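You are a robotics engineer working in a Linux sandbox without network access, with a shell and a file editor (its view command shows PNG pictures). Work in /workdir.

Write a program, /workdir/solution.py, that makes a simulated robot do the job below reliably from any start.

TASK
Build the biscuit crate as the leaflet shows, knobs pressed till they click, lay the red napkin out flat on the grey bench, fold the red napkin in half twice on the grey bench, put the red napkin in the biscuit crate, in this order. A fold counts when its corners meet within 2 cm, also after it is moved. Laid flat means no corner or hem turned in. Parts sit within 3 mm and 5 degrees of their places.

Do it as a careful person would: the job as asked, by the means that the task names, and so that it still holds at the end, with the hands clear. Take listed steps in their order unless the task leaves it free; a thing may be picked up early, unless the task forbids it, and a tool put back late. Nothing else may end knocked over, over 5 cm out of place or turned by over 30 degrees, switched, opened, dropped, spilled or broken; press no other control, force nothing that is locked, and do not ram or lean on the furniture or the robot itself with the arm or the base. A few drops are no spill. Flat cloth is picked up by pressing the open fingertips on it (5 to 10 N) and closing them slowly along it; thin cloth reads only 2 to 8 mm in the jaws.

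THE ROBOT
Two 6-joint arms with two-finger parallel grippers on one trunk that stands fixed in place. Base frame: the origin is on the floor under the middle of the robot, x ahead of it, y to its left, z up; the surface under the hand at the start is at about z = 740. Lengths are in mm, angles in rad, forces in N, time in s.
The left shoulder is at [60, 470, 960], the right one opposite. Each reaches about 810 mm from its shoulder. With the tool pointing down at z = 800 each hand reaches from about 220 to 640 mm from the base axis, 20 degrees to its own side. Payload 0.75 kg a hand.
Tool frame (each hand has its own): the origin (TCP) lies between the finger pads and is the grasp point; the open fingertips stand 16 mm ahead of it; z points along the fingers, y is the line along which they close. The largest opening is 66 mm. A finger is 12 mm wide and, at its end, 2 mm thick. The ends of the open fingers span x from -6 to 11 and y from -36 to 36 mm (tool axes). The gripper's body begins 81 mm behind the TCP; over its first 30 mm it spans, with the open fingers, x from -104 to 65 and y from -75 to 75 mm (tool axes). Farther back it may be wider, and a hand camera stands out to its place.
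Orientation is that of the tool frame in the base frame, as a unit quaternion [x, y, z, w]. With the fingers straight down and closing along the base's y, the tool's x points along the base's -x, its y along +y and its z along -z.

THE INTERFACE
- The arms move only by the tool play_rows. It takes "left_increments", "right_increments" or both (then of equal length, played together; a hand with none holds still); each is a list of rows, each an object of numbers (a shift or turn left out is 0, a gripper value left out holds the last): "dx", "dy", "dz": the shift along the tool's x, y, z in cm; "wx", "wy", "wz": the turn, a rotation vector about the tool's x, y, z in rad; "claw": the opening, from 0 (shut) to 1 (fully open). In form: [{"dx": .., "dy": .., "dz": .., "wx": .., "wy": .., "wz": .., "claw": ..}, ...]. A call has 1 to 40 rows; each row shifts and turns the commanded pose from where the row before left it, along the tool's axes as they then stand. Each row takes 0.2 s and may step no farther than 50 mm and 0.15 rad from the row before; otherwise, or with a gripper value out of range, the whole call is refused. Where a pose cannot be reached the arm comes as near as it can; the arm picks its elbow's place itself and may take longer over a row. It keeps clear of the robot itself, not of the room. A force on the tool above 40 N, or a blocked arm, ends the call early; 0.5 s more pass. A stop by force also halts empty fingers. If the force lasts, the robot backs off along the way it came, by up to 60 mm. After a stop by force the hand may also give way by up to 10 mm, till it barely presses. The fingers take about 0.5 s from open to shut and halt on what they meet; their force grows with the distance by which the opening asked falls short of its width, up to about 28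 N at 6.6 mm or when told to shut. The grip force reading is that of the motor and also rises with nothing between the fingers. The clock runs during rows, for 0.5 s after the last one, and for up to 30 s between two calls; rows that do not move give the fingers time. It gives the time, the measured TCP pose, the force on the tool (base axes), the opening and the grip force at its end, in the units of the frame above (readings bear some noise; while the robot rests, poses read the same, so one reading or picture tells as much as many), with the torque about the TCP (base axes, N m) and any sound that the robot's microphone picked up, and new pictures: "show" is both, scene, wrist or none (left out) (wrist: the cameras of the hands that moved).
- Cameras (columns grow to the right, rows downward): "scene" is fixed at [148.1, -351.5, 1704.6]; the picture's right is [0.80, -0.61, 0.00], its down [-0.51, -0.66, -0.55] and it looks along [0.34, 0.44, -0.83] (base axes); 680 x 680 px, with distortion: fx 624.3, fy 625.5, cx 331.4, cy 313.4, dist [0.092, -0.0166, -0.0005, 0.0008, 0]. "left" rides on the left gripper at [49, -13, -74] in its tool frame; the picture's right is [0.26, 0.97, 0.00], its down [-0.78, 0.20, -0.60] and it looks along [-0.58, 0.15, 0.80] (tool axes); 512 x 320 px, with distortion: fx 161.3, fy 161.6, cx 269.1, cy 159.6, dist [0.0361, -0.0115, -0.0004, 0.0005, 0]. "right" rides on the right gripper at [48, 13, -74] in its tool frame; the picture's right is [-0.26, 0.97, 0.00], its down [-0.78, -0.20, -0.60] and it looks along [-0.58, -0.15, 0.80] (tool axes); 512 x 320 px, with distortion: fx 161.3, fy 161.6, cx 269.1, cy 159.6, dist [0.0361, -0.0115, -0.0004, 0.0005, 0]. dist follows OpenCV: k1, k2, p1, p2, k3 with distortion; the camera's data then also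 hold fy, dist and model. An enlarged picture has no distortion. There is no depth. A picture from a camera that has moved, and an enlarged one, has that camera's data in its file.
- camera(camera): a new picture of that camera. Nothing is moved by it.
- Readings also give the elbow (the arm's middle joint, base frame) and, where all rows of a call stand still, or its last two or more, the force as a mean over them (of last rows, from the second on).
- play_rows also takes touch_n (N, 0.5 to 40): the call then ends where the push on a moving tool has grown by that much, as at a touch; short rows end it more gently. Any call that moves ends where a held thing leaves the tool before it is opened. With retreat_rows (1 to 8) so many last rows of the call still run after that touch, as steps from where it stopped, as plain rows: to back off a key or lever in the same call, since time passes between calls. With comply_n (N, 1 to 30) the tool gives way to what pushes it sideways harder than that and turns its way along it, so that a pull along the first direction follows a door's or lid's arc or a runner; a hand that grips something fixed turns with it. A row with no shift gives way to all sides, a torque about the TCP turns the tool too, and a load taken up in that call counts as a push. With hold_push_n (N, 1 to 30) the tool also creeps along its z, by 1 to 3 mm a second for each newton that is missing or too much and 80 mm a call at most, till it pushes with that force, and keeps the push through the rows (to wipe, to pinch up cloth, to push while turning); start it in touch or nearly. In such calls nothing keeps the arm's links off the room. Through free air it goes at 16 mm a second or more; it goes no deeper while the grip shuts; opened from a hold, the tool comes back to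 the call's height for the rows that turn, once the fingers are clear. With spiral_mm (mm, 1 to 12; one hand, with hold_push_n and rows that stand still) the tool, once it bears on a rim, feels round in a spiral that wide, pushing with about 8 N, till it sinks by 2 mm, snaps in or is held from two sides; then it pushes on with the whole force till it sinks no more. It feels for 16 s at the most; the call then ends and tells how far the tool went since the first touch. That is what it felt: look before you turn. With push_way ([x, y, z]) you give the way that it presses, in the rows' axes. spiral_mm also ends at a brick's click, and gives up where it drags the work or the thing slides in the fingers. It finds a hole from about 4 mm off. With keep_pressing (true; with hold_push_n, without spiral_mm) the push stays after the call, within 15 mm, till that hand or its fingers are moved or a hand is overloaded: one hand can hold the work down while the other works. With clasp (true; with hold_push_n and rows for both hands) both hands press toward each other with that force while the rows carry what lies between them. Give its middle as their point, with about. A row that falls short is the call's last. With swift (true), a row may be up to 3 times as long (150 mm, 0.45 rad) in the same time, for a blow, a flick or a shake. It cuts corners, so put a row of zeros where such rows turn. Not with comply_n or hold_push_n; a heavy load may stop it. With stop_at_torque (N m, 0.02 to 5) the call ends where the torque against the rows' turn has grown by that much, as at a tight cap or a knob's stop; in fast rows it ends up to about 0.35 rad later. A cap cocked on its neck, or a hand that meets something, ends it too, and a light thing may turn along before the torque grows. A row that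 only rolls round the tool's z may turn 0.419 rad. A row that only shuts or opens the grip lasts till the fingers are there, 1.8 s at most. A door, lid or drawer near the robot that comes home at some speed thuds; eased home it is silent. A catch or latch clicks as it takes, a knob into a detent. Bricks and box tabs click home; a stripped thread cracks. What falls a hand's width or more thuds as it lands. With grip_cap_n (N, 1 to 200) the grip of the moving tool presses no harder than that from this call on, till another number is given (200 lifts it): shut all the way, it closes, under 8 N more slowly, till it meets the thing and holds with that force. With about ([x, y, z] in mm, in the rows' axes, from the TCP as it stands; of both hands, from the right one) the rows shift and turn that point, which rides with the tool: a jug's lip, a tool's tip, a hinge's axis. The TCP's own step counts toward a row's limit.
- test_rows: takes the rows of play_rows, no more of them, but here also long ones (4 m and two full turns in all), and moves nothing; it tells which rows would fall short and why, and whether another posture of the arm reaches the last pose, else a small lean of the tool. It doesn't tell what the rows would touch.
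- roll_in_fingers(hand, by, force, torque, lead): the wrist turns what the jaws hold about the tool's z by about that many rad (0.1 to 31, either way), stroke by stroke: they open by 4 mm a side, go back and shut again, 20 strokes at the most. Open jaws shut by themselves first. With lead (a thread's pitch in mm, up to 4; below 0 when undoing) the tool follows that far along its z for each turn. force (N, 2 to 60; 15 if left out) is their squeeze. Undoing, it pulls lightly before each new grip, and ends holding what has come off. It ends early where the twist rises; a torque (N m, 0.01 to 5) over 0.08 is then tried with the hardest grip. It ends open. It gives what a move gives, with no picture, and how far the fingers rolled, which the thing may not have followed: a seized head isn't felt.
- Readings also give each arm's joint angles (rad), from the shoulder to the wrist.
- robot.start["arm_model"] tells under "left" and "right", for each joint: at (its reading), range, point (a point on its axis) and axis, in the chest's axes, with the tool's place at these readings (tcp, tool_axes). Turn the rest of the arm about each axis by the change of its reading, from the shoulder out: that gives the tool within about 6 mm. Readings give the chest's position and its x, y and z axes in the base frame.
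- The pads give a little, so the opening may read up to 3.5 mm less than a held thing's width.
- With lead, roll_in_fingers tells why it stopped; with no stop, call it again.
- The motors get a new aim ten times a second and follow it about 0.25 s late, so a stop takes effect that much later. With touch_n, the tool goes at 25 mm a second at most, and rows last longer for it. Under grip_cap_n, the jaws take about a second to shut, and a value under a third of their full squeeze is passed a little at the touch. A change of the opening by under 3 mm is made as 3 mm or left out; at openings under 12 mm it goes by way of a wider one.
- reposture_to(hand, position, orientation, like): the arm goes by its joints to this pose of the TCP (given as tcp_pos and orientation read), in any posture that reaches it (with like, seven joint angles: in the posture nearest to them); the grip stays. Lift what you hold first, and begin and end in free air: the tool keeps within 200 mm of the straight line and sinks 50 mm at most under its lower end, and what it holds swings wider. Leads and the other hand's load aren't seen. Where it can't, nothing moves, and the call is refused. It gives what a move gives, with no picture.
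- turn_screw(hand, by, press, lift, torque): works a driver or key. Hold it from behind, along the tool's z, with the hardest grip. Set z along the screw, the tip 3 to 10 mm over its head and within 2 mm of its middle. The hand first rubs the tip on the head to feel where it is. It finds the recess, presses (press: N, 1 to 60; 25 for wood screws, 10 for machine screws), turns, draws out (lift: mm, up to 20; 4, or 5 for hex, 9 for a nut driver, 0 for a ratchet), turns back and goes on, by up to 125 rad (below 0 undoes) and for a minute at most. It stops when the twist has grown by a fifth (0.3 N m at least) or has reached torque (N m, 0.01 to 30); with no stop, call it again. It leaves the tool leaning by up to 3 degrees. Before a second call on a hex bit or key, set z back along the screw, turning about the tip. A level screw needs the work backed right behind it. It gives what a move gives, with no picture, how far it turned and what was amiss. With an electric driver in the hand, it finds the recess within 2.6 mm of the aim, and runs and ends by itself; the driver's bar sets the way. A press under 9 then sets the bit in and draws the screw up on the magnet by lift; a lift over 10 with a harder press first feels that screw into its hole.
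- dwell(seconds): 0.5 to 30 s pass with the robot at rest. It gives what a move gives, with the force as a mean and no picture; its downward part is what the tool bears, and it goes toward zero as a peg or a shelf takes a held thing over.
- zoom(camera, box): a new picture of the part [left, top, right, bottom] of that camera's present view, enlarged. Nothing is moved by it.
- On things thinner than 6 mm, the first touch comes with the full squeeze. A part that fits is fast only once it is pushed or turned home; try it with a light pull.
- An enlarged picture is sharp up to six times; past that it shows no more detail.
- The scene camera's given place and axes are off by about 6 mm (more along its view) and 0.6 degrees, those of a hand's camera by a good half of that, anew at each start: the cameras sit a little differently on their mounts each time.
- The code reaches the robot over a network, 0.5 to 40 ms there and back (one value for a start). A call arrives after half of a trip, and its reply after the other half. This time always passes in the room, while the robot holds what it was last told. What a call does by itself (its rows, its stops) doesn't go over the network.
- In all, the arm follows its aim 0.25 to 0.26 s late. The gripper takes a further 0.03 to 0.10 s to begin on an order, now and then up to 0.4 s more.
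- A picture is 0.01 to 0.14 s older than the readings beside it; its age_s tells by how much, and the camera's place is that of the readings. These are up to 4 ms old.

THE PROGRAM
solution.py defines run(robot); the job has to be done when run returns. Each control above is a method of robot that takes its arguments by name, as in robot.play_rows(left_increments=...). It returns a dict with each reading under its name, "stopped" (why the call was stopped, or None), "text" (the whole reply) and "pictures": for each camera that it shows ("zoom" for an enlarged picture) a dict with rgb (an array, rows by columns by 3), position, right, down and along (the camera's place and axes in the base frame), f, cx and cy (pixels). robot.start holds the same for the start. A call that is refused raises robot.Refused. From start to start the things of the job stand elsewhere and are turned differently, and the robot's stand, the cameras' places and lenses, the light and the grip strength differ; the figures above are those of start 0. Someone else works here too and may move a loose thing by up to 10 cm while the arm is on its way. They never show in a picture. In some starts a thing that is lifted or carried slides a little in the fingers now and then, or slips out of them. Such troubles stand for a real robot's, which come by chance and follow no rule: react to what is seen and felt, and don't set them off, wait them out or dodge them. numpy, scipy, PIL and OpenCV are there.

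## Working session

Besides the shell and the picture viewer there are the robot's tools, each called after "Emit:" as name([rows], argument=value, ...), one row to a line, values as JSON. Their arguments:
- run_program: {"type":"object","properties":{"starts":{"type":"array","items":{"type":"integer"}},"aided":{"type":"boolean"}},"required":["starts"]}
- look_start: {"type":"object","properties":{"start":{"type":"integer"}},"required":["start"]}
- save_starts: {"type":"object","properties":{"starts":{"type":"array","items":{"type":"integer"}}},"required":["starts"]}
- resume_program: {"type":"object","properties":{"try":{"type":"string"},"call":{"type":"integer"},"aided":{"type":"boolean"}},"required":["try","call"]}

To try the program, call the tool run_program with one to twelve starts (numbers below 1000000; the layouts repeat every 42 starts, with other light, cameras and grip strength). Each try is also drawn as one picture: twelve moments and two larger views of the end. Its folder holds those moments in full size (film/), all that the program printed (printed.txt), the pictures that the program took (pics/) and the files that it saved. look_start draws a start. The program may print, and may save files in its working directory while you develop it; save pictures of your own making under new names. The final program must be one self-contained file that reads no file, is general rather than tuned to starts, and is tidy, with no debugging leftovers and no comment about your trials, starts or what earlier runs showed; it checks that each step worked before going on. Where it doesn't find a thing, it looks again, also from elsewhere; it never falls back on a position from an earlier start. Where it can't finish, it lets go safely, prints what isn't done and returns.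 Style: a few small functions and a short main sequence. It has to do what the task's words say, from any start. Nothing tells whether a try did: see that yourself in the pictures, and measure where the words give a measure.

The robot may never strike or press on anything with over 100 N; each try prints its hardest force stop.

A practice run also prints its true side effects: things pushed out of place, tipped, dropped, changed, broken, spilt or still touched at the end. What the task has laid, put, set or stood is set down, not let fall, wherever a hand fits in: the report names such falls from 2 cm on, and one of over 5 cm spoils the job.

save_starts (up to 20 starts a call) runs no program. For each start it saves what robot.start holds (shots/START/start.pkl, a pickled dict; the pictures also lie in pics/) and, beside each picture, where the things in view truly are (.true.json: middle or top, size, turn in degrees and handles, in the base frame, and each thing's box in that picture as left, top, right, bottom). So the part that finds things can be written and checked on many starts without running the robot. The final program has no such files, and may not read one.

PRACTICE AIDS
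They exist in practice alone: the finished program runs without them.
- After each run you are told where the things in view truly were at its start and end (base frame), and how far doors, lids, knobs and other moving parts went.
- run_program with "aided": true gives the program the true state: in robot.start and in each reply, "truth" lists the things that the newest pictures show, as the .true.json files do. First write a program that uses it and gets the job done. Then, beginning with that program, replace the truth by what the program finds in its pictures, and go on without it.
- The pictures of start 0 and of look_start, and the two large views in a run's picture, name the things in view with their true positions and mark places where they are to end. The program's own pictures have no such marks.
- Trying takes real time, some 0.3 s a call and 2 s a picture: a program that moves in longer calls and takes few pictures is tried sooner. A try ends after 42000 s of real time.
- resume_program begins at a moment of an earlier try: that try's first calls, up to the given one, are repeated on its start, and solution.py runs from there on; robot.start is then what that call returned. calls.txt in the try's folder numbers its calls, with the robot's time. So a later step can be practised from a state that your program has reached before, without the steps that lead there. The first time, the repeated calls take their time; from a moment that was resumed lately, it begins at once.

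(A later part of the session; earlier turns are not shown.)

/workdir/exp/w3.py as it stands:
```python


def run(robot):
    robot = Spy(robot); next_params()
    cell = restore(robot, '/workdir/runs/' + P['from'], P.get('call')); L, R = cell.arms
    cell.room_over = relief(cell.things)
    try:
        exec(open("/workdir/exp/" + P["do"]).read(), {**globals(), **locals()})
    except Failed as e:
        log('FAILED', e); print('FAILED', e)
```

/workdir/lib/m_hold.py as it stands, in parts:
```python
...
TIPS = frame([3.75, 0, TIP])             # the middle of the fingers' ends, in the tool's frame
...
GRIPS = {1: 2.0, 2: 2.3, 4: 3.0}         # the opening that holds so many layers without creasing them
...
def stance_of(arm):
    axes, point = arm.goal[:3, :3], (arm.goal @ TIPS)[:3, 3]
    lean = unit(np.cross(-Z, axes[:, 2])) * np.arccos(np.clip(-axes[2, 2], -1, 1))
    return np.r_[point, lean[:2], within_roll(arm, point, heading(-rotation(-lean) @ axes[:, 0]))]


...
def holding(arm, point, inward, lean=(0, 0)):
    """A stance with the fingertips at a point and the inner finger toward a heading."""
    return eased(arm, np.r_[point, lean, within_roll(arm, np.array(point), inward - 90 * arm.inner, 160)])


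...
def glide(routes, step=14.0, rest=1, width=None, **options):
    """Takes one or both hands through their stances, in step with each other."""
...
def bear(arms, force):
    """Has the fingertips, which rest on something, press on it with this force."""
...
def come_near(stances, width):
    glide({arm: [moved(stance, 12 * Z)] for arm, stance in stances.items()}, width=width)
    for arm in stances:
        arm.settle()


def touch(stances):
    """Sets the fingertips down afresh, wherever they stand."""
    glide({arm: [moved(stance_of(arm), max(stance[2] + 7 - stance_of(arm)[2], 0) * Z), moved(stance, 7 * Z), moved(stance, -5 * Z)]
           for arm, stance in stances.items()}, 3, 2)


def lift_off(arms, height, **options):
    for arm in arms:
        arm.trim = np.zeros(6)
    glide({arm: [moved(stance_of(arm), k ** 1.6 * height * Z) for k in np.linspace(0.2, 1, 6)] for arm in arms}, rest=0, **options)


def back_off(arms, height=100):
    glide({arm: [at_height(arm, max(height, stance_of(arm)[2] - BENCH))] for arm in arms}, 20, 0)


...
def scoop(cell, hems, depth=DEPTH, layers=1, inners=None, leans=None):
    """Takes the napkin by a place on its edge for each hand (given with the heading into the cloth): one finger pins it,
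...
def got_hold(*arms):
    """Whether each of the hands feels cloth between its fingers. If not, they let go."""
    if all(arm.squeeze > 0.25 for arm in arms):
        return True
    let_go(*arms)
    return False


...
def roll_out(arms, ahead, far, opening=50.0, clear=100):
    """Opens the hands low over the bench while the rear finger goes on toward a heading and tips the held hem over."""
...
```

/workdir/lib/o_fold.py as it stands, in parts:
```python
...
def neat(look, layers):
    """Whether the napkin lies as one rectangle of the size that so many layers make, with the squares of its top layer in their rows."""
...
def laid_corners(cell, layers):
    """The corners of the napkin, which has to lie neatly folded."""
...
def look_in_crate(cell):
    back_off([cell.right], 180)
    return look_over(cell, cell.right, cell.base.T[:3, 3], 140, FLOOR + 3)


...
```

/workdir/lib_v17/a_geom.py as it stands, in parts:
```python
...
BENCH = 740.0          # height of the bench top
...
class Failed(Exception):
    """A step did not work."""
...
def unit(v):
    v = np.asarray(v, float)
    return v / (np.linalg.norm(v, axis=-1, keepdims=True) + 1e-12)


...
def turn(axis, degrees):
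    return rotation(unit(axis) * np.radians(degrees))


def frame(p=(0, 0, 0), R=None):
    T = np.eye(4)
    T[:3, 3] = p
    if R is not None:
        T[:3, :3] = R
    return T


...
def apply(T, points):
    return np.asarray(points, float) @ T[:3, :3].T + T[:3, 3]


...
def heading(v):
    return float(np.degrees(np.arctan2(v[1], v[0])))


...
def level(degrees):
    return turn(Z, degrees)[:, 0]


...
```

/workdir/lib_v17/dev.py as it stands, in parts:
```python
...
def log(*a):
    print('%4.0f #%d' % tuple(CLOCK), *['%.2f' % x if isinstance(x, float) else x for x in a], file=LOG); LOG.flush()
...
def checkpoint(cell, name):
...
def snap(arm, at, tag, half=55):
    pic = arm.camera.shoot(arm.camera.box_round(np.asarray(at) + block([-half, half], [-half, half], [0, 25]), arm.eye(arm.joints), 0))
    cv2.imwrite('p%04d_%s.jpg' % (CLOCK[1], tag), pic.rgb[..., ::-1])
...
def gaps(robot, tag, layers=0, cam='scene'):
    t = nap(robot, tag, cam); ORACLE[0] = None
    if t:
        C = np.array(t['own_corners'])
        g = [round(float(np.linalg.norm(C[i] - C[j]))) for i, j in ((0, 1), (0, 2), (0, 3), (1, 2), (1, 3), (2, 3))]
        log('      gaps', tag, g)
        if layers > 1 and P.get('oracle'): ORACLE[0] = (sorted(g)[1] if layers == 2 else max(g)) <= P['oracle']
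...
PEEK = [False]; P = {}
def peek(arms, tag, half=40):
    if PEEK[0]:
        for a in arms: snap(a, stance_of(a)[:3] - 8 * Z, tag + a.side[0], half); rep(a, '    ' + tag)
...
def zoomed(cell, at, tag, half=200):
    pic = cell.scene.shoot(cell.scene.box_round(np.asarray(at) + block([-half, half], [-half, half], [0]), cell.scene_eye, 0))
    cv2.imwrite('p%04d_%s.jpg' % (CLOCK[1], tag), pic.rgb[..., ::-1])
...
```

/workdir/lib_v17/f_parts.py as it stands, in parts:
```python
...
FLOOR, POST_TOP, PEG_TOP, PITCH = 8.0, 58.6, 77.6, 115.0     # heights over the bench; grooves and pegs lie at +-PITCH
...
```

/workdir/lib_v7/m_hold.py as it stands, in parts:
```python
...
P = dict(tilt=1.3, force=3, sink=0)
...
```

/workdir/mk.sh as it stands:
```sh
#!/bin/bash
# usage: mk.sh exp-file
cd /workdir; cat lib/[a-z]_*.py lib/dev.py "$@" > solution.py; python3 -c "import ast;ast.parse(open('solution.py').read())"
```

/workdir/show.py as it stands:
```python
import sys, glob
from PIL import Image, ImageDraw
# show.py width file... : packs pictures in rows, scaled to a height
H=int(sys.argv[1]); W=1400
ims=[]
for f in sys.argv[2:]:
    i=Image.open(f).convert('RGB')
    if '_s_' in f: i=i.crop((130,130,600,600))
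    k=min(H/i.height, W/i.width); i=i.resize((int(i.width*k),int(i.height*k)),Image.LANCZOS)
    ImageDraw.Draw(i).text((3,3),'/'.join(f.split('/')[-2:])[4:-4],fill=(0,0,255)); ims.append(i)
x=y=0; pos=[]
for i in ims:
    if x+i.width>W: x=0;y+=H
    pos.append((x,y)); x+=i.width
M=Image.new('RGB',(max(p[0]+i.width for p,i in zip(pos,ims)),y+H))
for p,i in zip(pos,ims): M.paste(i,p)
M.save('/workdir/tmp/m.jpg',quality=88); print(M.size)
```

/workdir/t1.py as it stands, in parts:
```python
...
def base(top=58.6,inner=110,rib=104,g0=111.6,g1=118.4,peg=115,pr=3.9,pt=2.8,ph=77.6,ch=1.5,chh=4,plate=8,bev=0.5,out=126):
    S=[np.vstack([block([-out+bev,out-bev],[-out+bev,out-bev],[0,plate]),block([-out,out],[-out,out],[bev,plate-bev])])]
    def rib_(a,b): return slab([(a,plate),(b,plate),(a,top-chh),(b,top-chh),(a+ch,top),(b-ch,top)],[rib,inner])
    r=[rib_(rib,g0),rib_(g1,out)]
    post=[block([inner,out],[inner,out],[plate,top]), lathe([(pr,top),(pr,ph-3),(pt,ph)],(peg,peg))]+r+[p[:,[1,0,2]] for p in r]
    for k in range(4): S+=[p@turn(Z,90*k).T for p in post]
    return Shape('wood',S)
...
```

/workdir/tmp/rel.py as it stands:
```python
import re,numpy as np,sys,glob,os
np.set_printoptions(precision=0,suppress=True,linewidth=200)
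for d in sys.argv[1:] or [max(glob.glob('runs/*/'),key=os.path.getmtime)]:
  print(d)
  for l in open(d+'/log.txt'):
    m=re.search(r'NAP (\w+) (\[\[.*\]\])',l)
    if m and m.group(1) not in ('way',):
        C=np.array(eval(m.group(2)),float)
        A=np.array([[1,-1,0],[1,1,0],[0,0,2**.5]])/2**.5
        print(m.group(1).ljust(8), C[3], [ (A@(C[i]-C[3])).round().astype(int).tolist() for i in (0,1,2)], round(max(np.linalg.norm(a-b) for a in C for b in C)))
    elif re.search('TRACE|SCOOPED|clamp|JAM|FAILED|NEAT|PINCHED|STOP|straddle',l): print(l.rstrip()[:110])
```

View /workdir/tmp/m.jpg

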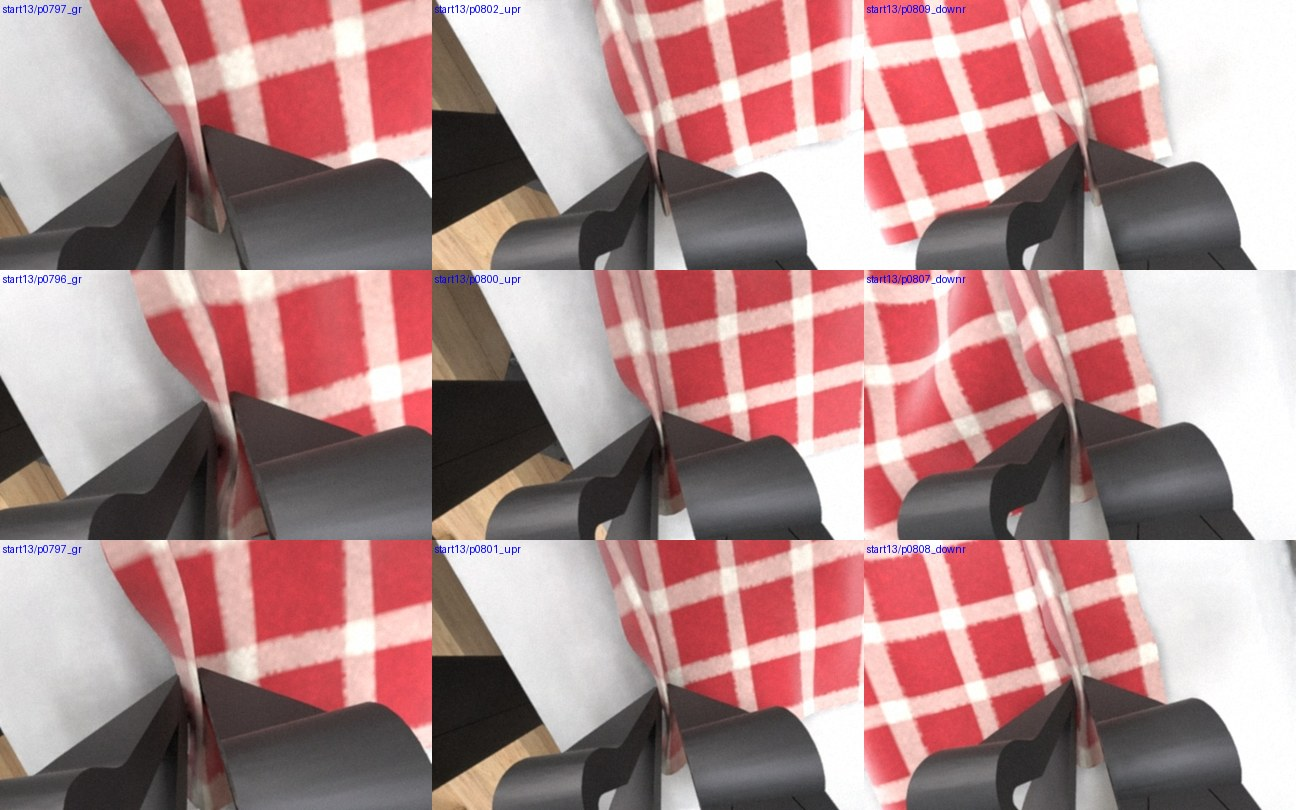

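```bash
cd /workdir; cat > exp/d_l.py <<'EOF'
PEEK[0] = True
arm = R
GRIPS[4] = P.get('grip', 3.0)
s, depth = P['s'], P.get('depth', 50); k = depth - 48
F = lambda: cell.base.T @ frame(FLOOR * Z, turn(Z, 90))
route = lambda *stops: {arm: [holding(arm, apply(F(), [along, s - 84, up]), heading(F()[:, 0])) for along, up in stops]}
corners = laid_corners(cell, 4)
inward = heading(corners[2] - corners[1]); spot = corners[1] + s * unit(corners[0] - corners[1])
if not (scoop(cell, {arm: (spot, inward)}, depth, 4, {arm: 1}, {arm: [0]}) and got_hold(arm)): raise Failed('no hold')
gaps(robot, 'scooped')
now = stance_of(arm)[:3]
glide({arm: [holding(arm, now + along * level(inward) + up * Z, inward) for along, up in ((20, 40), (70, 110), (80, 265))]}, 14, 2)
gaps(robot, 'hang'); zoomed(cell, stance_of(arm)[:3] - 70 * Z, 'hang', 130)
glide(route((55, 290), (68, 170)), 14, 3)
gaps(robot, 'over')
glide(route(*P.get('way', [(68, 135 - k), (35, 92), (-5, 52), (-36 + k, P.get('high', 26))])), 8, 2)
gaps(robot, 'laid', cam='right')
peek([arm], 'laid', 90)
roll_out([arm], heading(F()[:, 0]) + 180, *P.get('roll', (8, 50)), 180)
look = look_in_crate(cell)
gaps(robot, 'in', 4, 'right'); neat(look, 4)
checkpoint(cell, 'in')
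EOF
python3 - <<'EOF'
import json
b={"from":"124_start13/slid824.pkl","call":824,"do":"d_l.py","oracle":70}
json.dump([dict(b,s=50),dict(b,s=80)],open('/workdir/tmp/params.json','w'))
EOF
./mk.sh exp/w3.py
```

```text
(no output)
```

Emit:
resume_program(try="124_start13", call=824, aided=true)

```text
start 13: the program ran to its end; ended at 1165 s after 38 calls; force stops 0; side effects: none; picture: runs/145_start13/film.png
truly, at the start (base frame, mm): crate base middle [464.0, 87.0, 779.0], turned -101.0 degrees; green fir side middle [499.0, 437.0, 773.0], turned 0.0 degrees; red star side middle [499.0, 402.0, 773.0], turned 0.0 degrees; cream arched side middle [499.0, 367.0, 784.0], turned 0.0 degrees; green fir side middle [500.0, 332.0, 773.0], turned 0.0 degrees; handle rail middle [499.0, 518.0, 781.0], turned 0.0 degrees; handle rail middle [499.0, 475.0, 781.0], turned 0.0 degrees; red corner knob middle [296.0, 506.0, 751.0], turned -63.0 degrees; red corner knob middle [282.0, 429.0, 751.0], turned -5.0 degrees; red corner knob middle [377.0, 285.0, 751.0], turned -68.0 degrees; red corner knob middle [286.0, 331.0, 751.0], turned 159.0 degrees; red napkin middle [483.0, -229.0, 757.0], its own corners [[441.0, -255.0, 740.0], [388.0, -229.0, 757.0], [434.0, -199.0, 771.0], [572.0, -304.0, 741.0]], 25% lying open; grey bench top [645.0, 30.0, 740.0], turned 90.0 degrees; biscuit crate top [464.0, 87.0, 749.0], turned -101.0 degrees; crate parts board middle [474.0, 422.0, 750.0], turned -90.0 degrees
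truly, at the end (base frame, mm): crate base middle [369.0, -408.0, 779.0], turned -93.0 degrees; green fir side middle [363.0, -522.0, 775.0], turned 177.0 degrees; red star side middle [255.0, -402.0, 775.0], turned -93.0 degrees; cream arched side middle [485.0, -413.0, 786.0], turned 87.0 degrees; green fir side middle [375.0, -293.0, 775.0], turned -3.0 degrees; handle rail middle [363.0, -523.0, 822.0], turned 177.0 degrees; handle rail middle [375.0, -293.0, 822.0], turned -3.0 degrees; red corner knob middle [249.0, -517.0, 823.0], turned 47.0 degrees; red corner knob middle [490.0, -299.0, 823.0], turned 63.0 degrees; red corner knob middle [478.0, -528.0, 823.0], turned -50.0 degrees; red corner knob middle [260.0, -287.0, 823.0], turned 121.0 degrees; red napkin middle [377.0, -398.0, 760.0], its own corners [[424.0, -481.0, 751.0], [438.0, -479.0, 753.0], [445.0, -474.0, 767.0], [429.0, -475.0, 751.0]], 22% lying open; grey bench top [645.0, 30.0, 740.0], turned 90.0 degrees; biscuit crate top [369.0, -408.0, 749.0], turned -93.0 degrees; crate parts board middle [474.0, 422.0, 750.0], turned -90.0 degrees
```

Emit:
resume_program(try="124_start13", call=824, aided=true)

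```text
start 13: the program ran to its end; ended at 1156 s after 37 calls; force stops 0; side effects: none; picture: runs/146_start13/film.png
truly, at the start (base frame, mm): crate base middle [464.0, 87.0, 779.0], turned -101.0 degrees; green fir side middle [499.0, 437.0, 773.0], turned 0.0 degrees; red star side middle [499.0, 402.0, 773.0], turned 0.0 degrees; cream arched side middle [499.0, 367.0, 784.0], turned 0.0 degrees; green fir side middle [500.0, 332.0, 773.0], turned 0.0 degrees; handle rail middle [499.0, 518.0, 781.0], turned 0.0 degrees; handle rail middle [499.0, 475.0, 781.0], turned 0.0 degrees; red corner knob middle [296.0, 506.0, 751.0], turned -63.0 degrees; red corner knob middle [282.0, 429.0, 751.0], turned -5.0 degrees; red corner knob middle [377.0, 285.0, 751.0], turned -68.0 degrees; red corner knob middle [286.0, 331.0, 751.0], turned 159.0 degrees; red napkin middle [483.0, -229.0, 757.0], its own corners [[441.0, -255.0, 740.0], [388.0, -229.0, 757.0], [434.0, -199.0, 771.0], [572.0, -304.0, 741.0]], 25% lying open; grey bench top [645.0, 30.0, 740.0], turned 90.0 degrees; biscuit crate top [464.0, 87.0, 749.0], turned -101.0 degrees; crate parts board middle [474.0, 422.0, 750.0], turned -90.0 degrees
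truly, at the end (base frame, mm): crate base middle [369.0, -407.0, 779.0], turned -93.0 degrees; green fir side middle [364.0, -522.0, 775.0], turned 177.0 degrees; red star side middle [255.0, -402.0, 775.0], turned -93.0 degrees; cream arched side middle [484.0, -412.0, 786.0], turned 87.0 degrees; green fir side middle [375.0, -293.0, 775.0], turned -3.0 degrees; handle rail middle [363.0, -523.0, 822.0], turned 177.0 degrees; handle rail middle [375.0, -293.0, 822.0], turned -3.0 degrees; red corner knob middle [249.0, -517.0, 823.0], turned 47.0 degrees; red corner knob middle [489.0, -298.0, 823.0], turned 63.0 degrees; red corner knob middle [479.0, -528.0, 823.0], turned -50.0 degrees; red corner knob middle [260.0, -287.0, 823.0], turned 121.0 degrees; red napkin middle [368.0, -414.0, 757.0], its own corners [[439.0, -489.0, 751.0], [446.0, -485.0, 751.0], [443.0, -480.0, 757.0], [381.0, -452.0, 751.0]], 24% lying open; grey bench top [645.0, 30.0, 740.0], turned 90.0 degrees; biscuit crate top [369.0, -407.0, 749.0], turned -93.0 degrees; crate parts board middle [474.0, 422.0, 750.0], turned -90.0 degrees
```

```bash
cd /workdir; for n in 145 146; do python3 tmp/rel.py runs/${n}_start13; done; python3 show.py 270 runs/145_start13/p*.jpg $(ls runs/145_start13/v*.jpg | tail -1) runs/146_start13/p*.jpg $(ls runs/146_start13/v*.jpg | tail -1)
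```

```text
runs/145_start13
laid4    [ 528. -170.  741.] [[2, -1, 1], [4, 5, 0], [-5, 5, 6]] 10
1103 #829 NEAT 4 [-0.1  2.9  6.   7.1] squares 16 regular 16 [3.2 3.6 3.7 4.1 4.8 7.7]
1120 #838   straddle [0.5 1.5 0.2 2.6]
1130 #841   clamp [(8.2, 16.1)]
1130 #841   JAM right 8.20
1138 #844    STOP play_rows stopped in row 5 (right hand): the held thing left the tool; the commanded pose is
1139 #845   SCOOPED 50 [7.6] [3.6] [3.6]
scooped  [ 503. -154.  759.] [[-1, 7, -1], [9, 13, 28], [-1, 24, 34]] 42
hang     [ 491.  -76. 1034.] [[-1, 8, 0], [4, 7, 31], [-14, 20, 38]] 45
over     [ 434. -359.  918.] [[1, 7, -4], [3, 24, 27], [-11, 35, 26]] 45
laid     [ 427. -458.  776.] [[1, 7, -3], [9, 15, 26], [-6, 34, 27]] 44
in       [ 429. -475.  751.] [[1, -8, 0], [9, 4, 2], [11, 12, 16]] 27
1165 #862 NEAT 4 [ 3.6 10.8 13.4 24.6] squares 16 regular 15 [ 3.9  4.   4.1  4.1  6.  11.1]
runs/146_start13
laid4    [ 528. -170.  741.] [[2, -1, 1], [4, 5, 0], [-5, 5, 6]] 10
1103 #829 NEAT 4 [-0.4  2.7  6.1  7.1] squares 16 regular 16 [3.1 3.5 3.6 4.2 4.8 7.7]
1120 #838   straddle [ 0.7  1.2 -0.1  2.1]
1126 #841   clamp [(8.6, 30.1)]
1126 #841   JAM right 8.60
1130 #844   SCOOPED 50 [10.9] [4.6] [12.6]
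scooped  [ 506. -166.  747.] [[6, 6, 23], [6, 7, 26], [1, 20, 37]] 42
hang     [ 490.  -98. 1030.] [[1, -5, 25], [1, -2, 30], [-9, 23, 41]] 48
over     [ 406. -377.  894.] [[18, 26, 35], [18, 28, 38], [-10, 74, 49]] 89
laid     [ 380. -447.  751.] [[48, 6, 19], [48, 13, 28], [-16, 70, 46]] 95
in       [ 381. -452.  751.] [[67, 15, 0], [69, 23, 0], [64, 24, 6]] 73
1156 #861 NEAT 4 [10.5 11.  13.  15. ] squares 16 regular 16 [2.1 2.3 2.3 2.5 2.8 3.5]
(1134, 1080)
```

View /workdir/tmp/m.jpg

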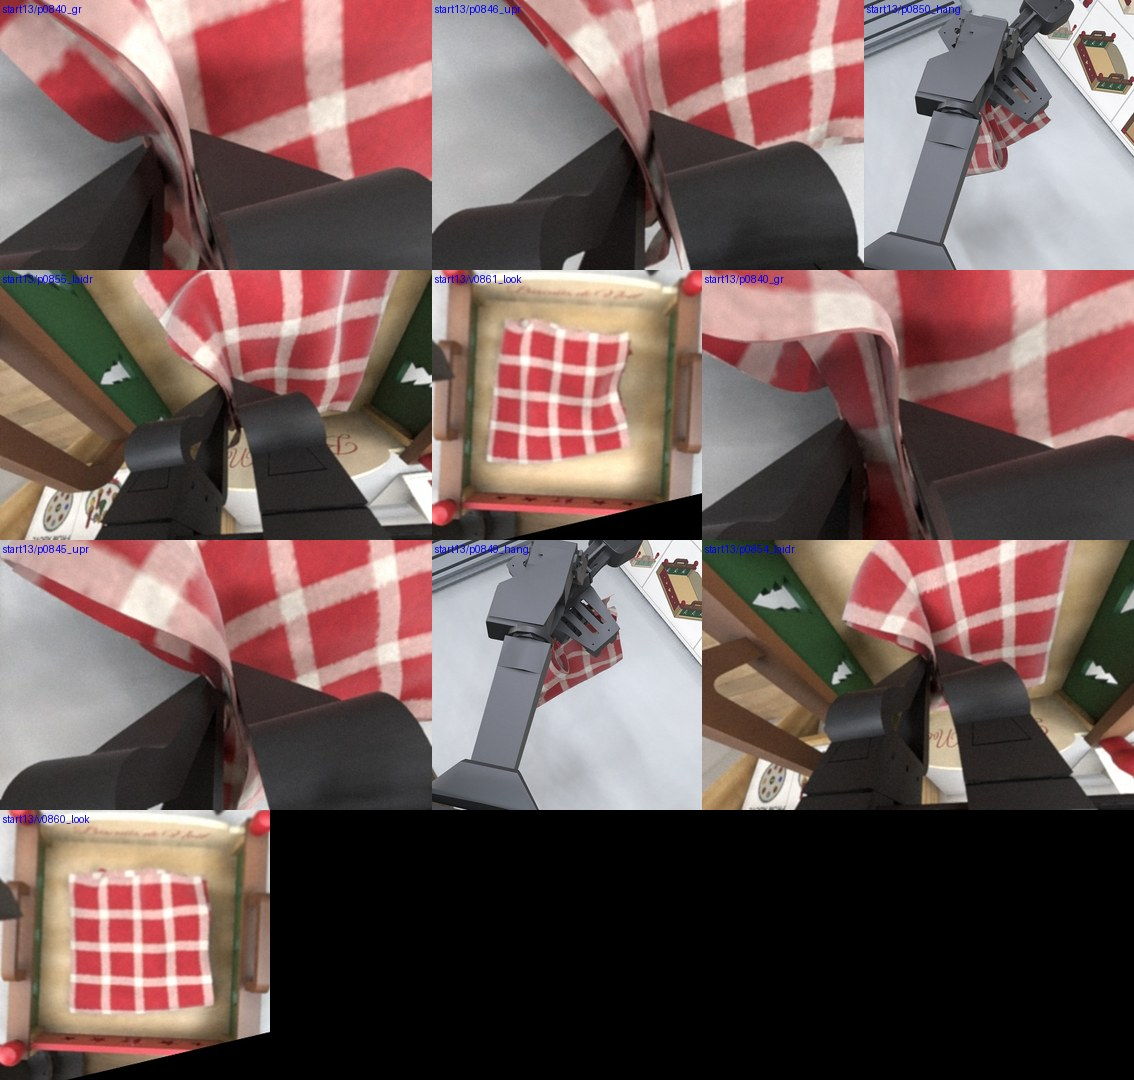

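```bash
cd /workdir; cat > exp/d_p.py <<'EOF'
PEEK[0] = True
arm = R
at = lambda x, y, up=0: holding(arm, [x, y, BENCH + 3 + up], 135)
def press(x, y, force, tag):
    glide({arm: [at(x, y, 35)]}, 10, 1, 0)
    come_near({arm: at(x, y, 8)}, 0); touch({arm: at(x, y)}); bear([arm], force)
    gaps(robot, 'on' + tag, cam='right'); snap(arm, np.array([x, y, BENCH - 5.]), 'on' + tag, 30); log('TRACE', (arm.pose @ TIPS)[:3, 3])
    lift_off([arm], 35); gaps(robot, 'off' + tag, cam='right')
glide({arm: [at(590, -85, 60)]}, 14, 1, 0)
press(604, -88, 8, 'a')
press(598, -94, 15, 'b')
press(606, -78, 15, 'c')
press(604, -98, 15, 'd')
back_off([arm])
EOF
echo '[{"from":"138_start13/twice814.pkl","do":"d_p.py","oracle":70}]' > tmp/params.json; ./mk.sh exp/w3.py; python3 tmp/rel.py runs/135_start13 | tail -22
```

```text
1063 #796   SCOOPED 30.00 [3.6, 4.0] [2.6, 2.0] [2.6, 4.6]
scooped  [299. -80. 782.] [[-2, 6, -14], [229, 192, -41], [231, 192, -38]] 303
apex     [447. -97. 867.] [[-6, 4, -12], [112, 100, -126], [114, 100, -123]] 196
down     [ 577. -109.  768.] [[-4, 10, -12], [15, 22, -28], [16, 23, -27]] 39
out      [ 621. -113.  741.] [[-20, -4, 12], [-17, -8, 0], [-16, -6, 0]] 24
laid4    [ 621. -113.  741.] [[-20, -4, 12], [-17, -8, 0], [-16, -6, 0]] 24
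1080 #814 NEAT 4 [ 5.1  9.1 11.  12.2] squares 13 regular 10 [ 6.9  8.   8.2 10.1 10.8 10.8]
laid4    [ 472. -156.  741.] [[-20, 1, 11], [-18, -1, 0], [-16, 0, 0]] 23
1100 #825 NEAT 4 [ 7.   9.   9.5 10.4] squares 12 regular 11 [ 5.1  5.5  6.1  6.5  6.6 13.8]
1116 #834   straddle [0.4 2.1 0.1 2.8]
1121 #835    STOP play_rows stopped in row 15 (right hand): the held thing left the tool; the commanded pose i
1123 #838   clamp [(3.3, 25.5)]
1124 #839    STOP play_rows stopped in row 3 (right hand): the held thing left the tool; the commanded pose is
1126 #840   SCOOPED 50 [3.3] [2.6] [24.0]
scooped  [ 451. -109.  765.] [[5, -2, 27], [-4, -11, -2], [3, -3, 12]] 32
peeled   [443. -99. 792.] [[-3, 0, 27], [-4, -11, -2], [-1, -2, 13]] 31
hang     [ 398.   -7. 1053.] [[-1, -12, 24], [-4, -10, -7], [1, -8, 11]] 31
laid     [ 405. -444.  767.] [[-2, -1, 27], [0, -13, -2], [0, -3, 14]] 31
in       [ 435. -469.  751.] [[-11, -13, 14], [-16, -21, -1], [0, -14, 1]] 26
1162 #862 NEAT 4 [14.1 33.6 33.6 33.6] squares 18 regular 18 [4.2 4.3 4.4 4.7 8.2 8.5]
stroked  [ 454. -492.  751.] [[-12, -11, 11], [-25, -18, -1], [-10, -10, 1]] 30
1178 #873 NEAT 4 [22.  26.1 34.3 41.4] squares 18 regular 17 [3.1 3.3 3.3 3.9 7.3 9.5]
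```

Emit:
resume_program(try="138_start13", call=814, aided=true)

```text
start 13: the program ran to its end; ended at 1128 s after 38 calls; force stops 0; side effects: none; picture: runs/147_start13/film.png
truly, at the start (base frame, mm): crate base middle [464.0, 87.0, 779.0], turned -101.0 degrees; green fir side middle [499.0, 437.0, 773.0], turned 0.0 degrees; red star side middle [499.0, 402.0, 773.0], turned 0.0 degrees; cream arched side middle [499.0, 367.0, 784.0], turned 0.0 degrees; green fir side middle [500.0, 332.0, 773.0], turned 0.0 degrees; handle rail middle [499.0, 518.0, 781.0], turned 0.0 degrees; handle rail middle [499.0, 475.0, 781.0], turned 0.0 degrees; red corner knob middle [296.0, 506.0, 751.0], turned -63.0 degrees; red corner knob middle [282.0, 429.0, 751.0], turned -5.0 degrees; red corner knob middle [377.0, 285.0, 751.0], turned -68.0 degrees; red corner knob middle [286.0, 331.0, 751.0], turned 159.0 degrees; red napkin middle [483.0, -229.0, 757.0], its own corners [[441.0, -255.0, 740.0], [388.0, -229.0, 757.0], [434.0, -199.0, 771.0], [572.0, -304.0, 741.0]], 25% lying open; grey bench top [645.0, 30.0, 740.0], turned 90.0 degrees; biscuit crate top [464.0, 87.0, 749.0], turned -101.0 degrees; crate parts board middle [474.0, 422.0, 750.0], turned -90.0 degrees
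truly, at the end (base frame, mm): crate base middle [370.0, -406.0, 779.0], turned -93.0 degrees; red star side middle [255.0, -401.0, 775.0], turned -93.0 degrees; cream arched side middle [485.0, -410.0, 786.0], turned 87.0 degrees; green fir side middle [375.0, -291.0, 775.0], turned -3.0 degrees; handle rail middle [375.0, -291.0, 822.0], turned -3.0 degrees; red corner knob middle [490.0, -296.0, 823.0], turned 63.0 degrees; red corner knob middle [260.0, -286.0, 823.0], turned 121.0 degrees; red napkin middle [535.0, -21.0, 743.0], its own corners [[609.0, -87.0, 755.0], [601.0, -104.0, 741.0], [603.0, -104.0, 742.0], [617.0, -100.0, 747.0]], 26% lying open; grey bench top [645.0, 30.0, 740.0], turned 90.0 degrees; biscuit crate leaflet middle [795.0, 30.0, 873.0], turned -90.0 degrees; crate parts board middle [474.0, 422.0, 750.0], turned -90.0 degrees
```

```bash
cd /workdir; grep "NAP\|TRACE\|FAIL\|STOP" runs/147_start13/log.txt | cut -c1-170; python3 show.py 330 runs/147_start13/p*.jpg
```

```text
1095 #821    NAP ona [[606, -88, 755], [599, -105, 740], [601, -105, 740], [615, -102, 742]] 0.26 758.00
1095 #822 TRACE [607.9 -88.1 745.8]
1097 #824    NAP offa [[600, -88, 761], [596, -108, 741], [598, -108, 742], [611, -105, 749]] 0.26 761.00
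1105 #830    NAP onb [[602, -87, 762], [600, -105, 740], [602, -105, 741], [615, -103, 747]] 0.26 762.00
1105 #831 TRACE [603.5 -95.2 744. ]
1107 #833    NAP offb [[601, -87, 762], [599, -106, 741], [601, -106, 741], [614, -103, 750]] 0.26 762.00
1115 #839    NAP onc [[613, -85, 741], [603, -102, 740], [605, -102, 740], [620, -98, 742]] 0.26 758.00
1115 #840 TRACE [609.5 -76.6 746. ]
1117 #842    NAP offc [[609, -87, 755], [601, -104, 741], [603, -104, 742], [617, -100, 747]] 0.26 758.00
1125 #848    NAP ond [[609, -87, 755], [601, -104, 741], [603, -104, 742], [617, -100, 747]] 0.26 758.00
1125 #849 TRACE [606.6 -99.  743.6]
1127 #851    NAP offd [[609, -87, 755], [601, -104, 741], [603, -104, 742], [617, -100, 747]] 0.26 758.00
(1056, 660)
```

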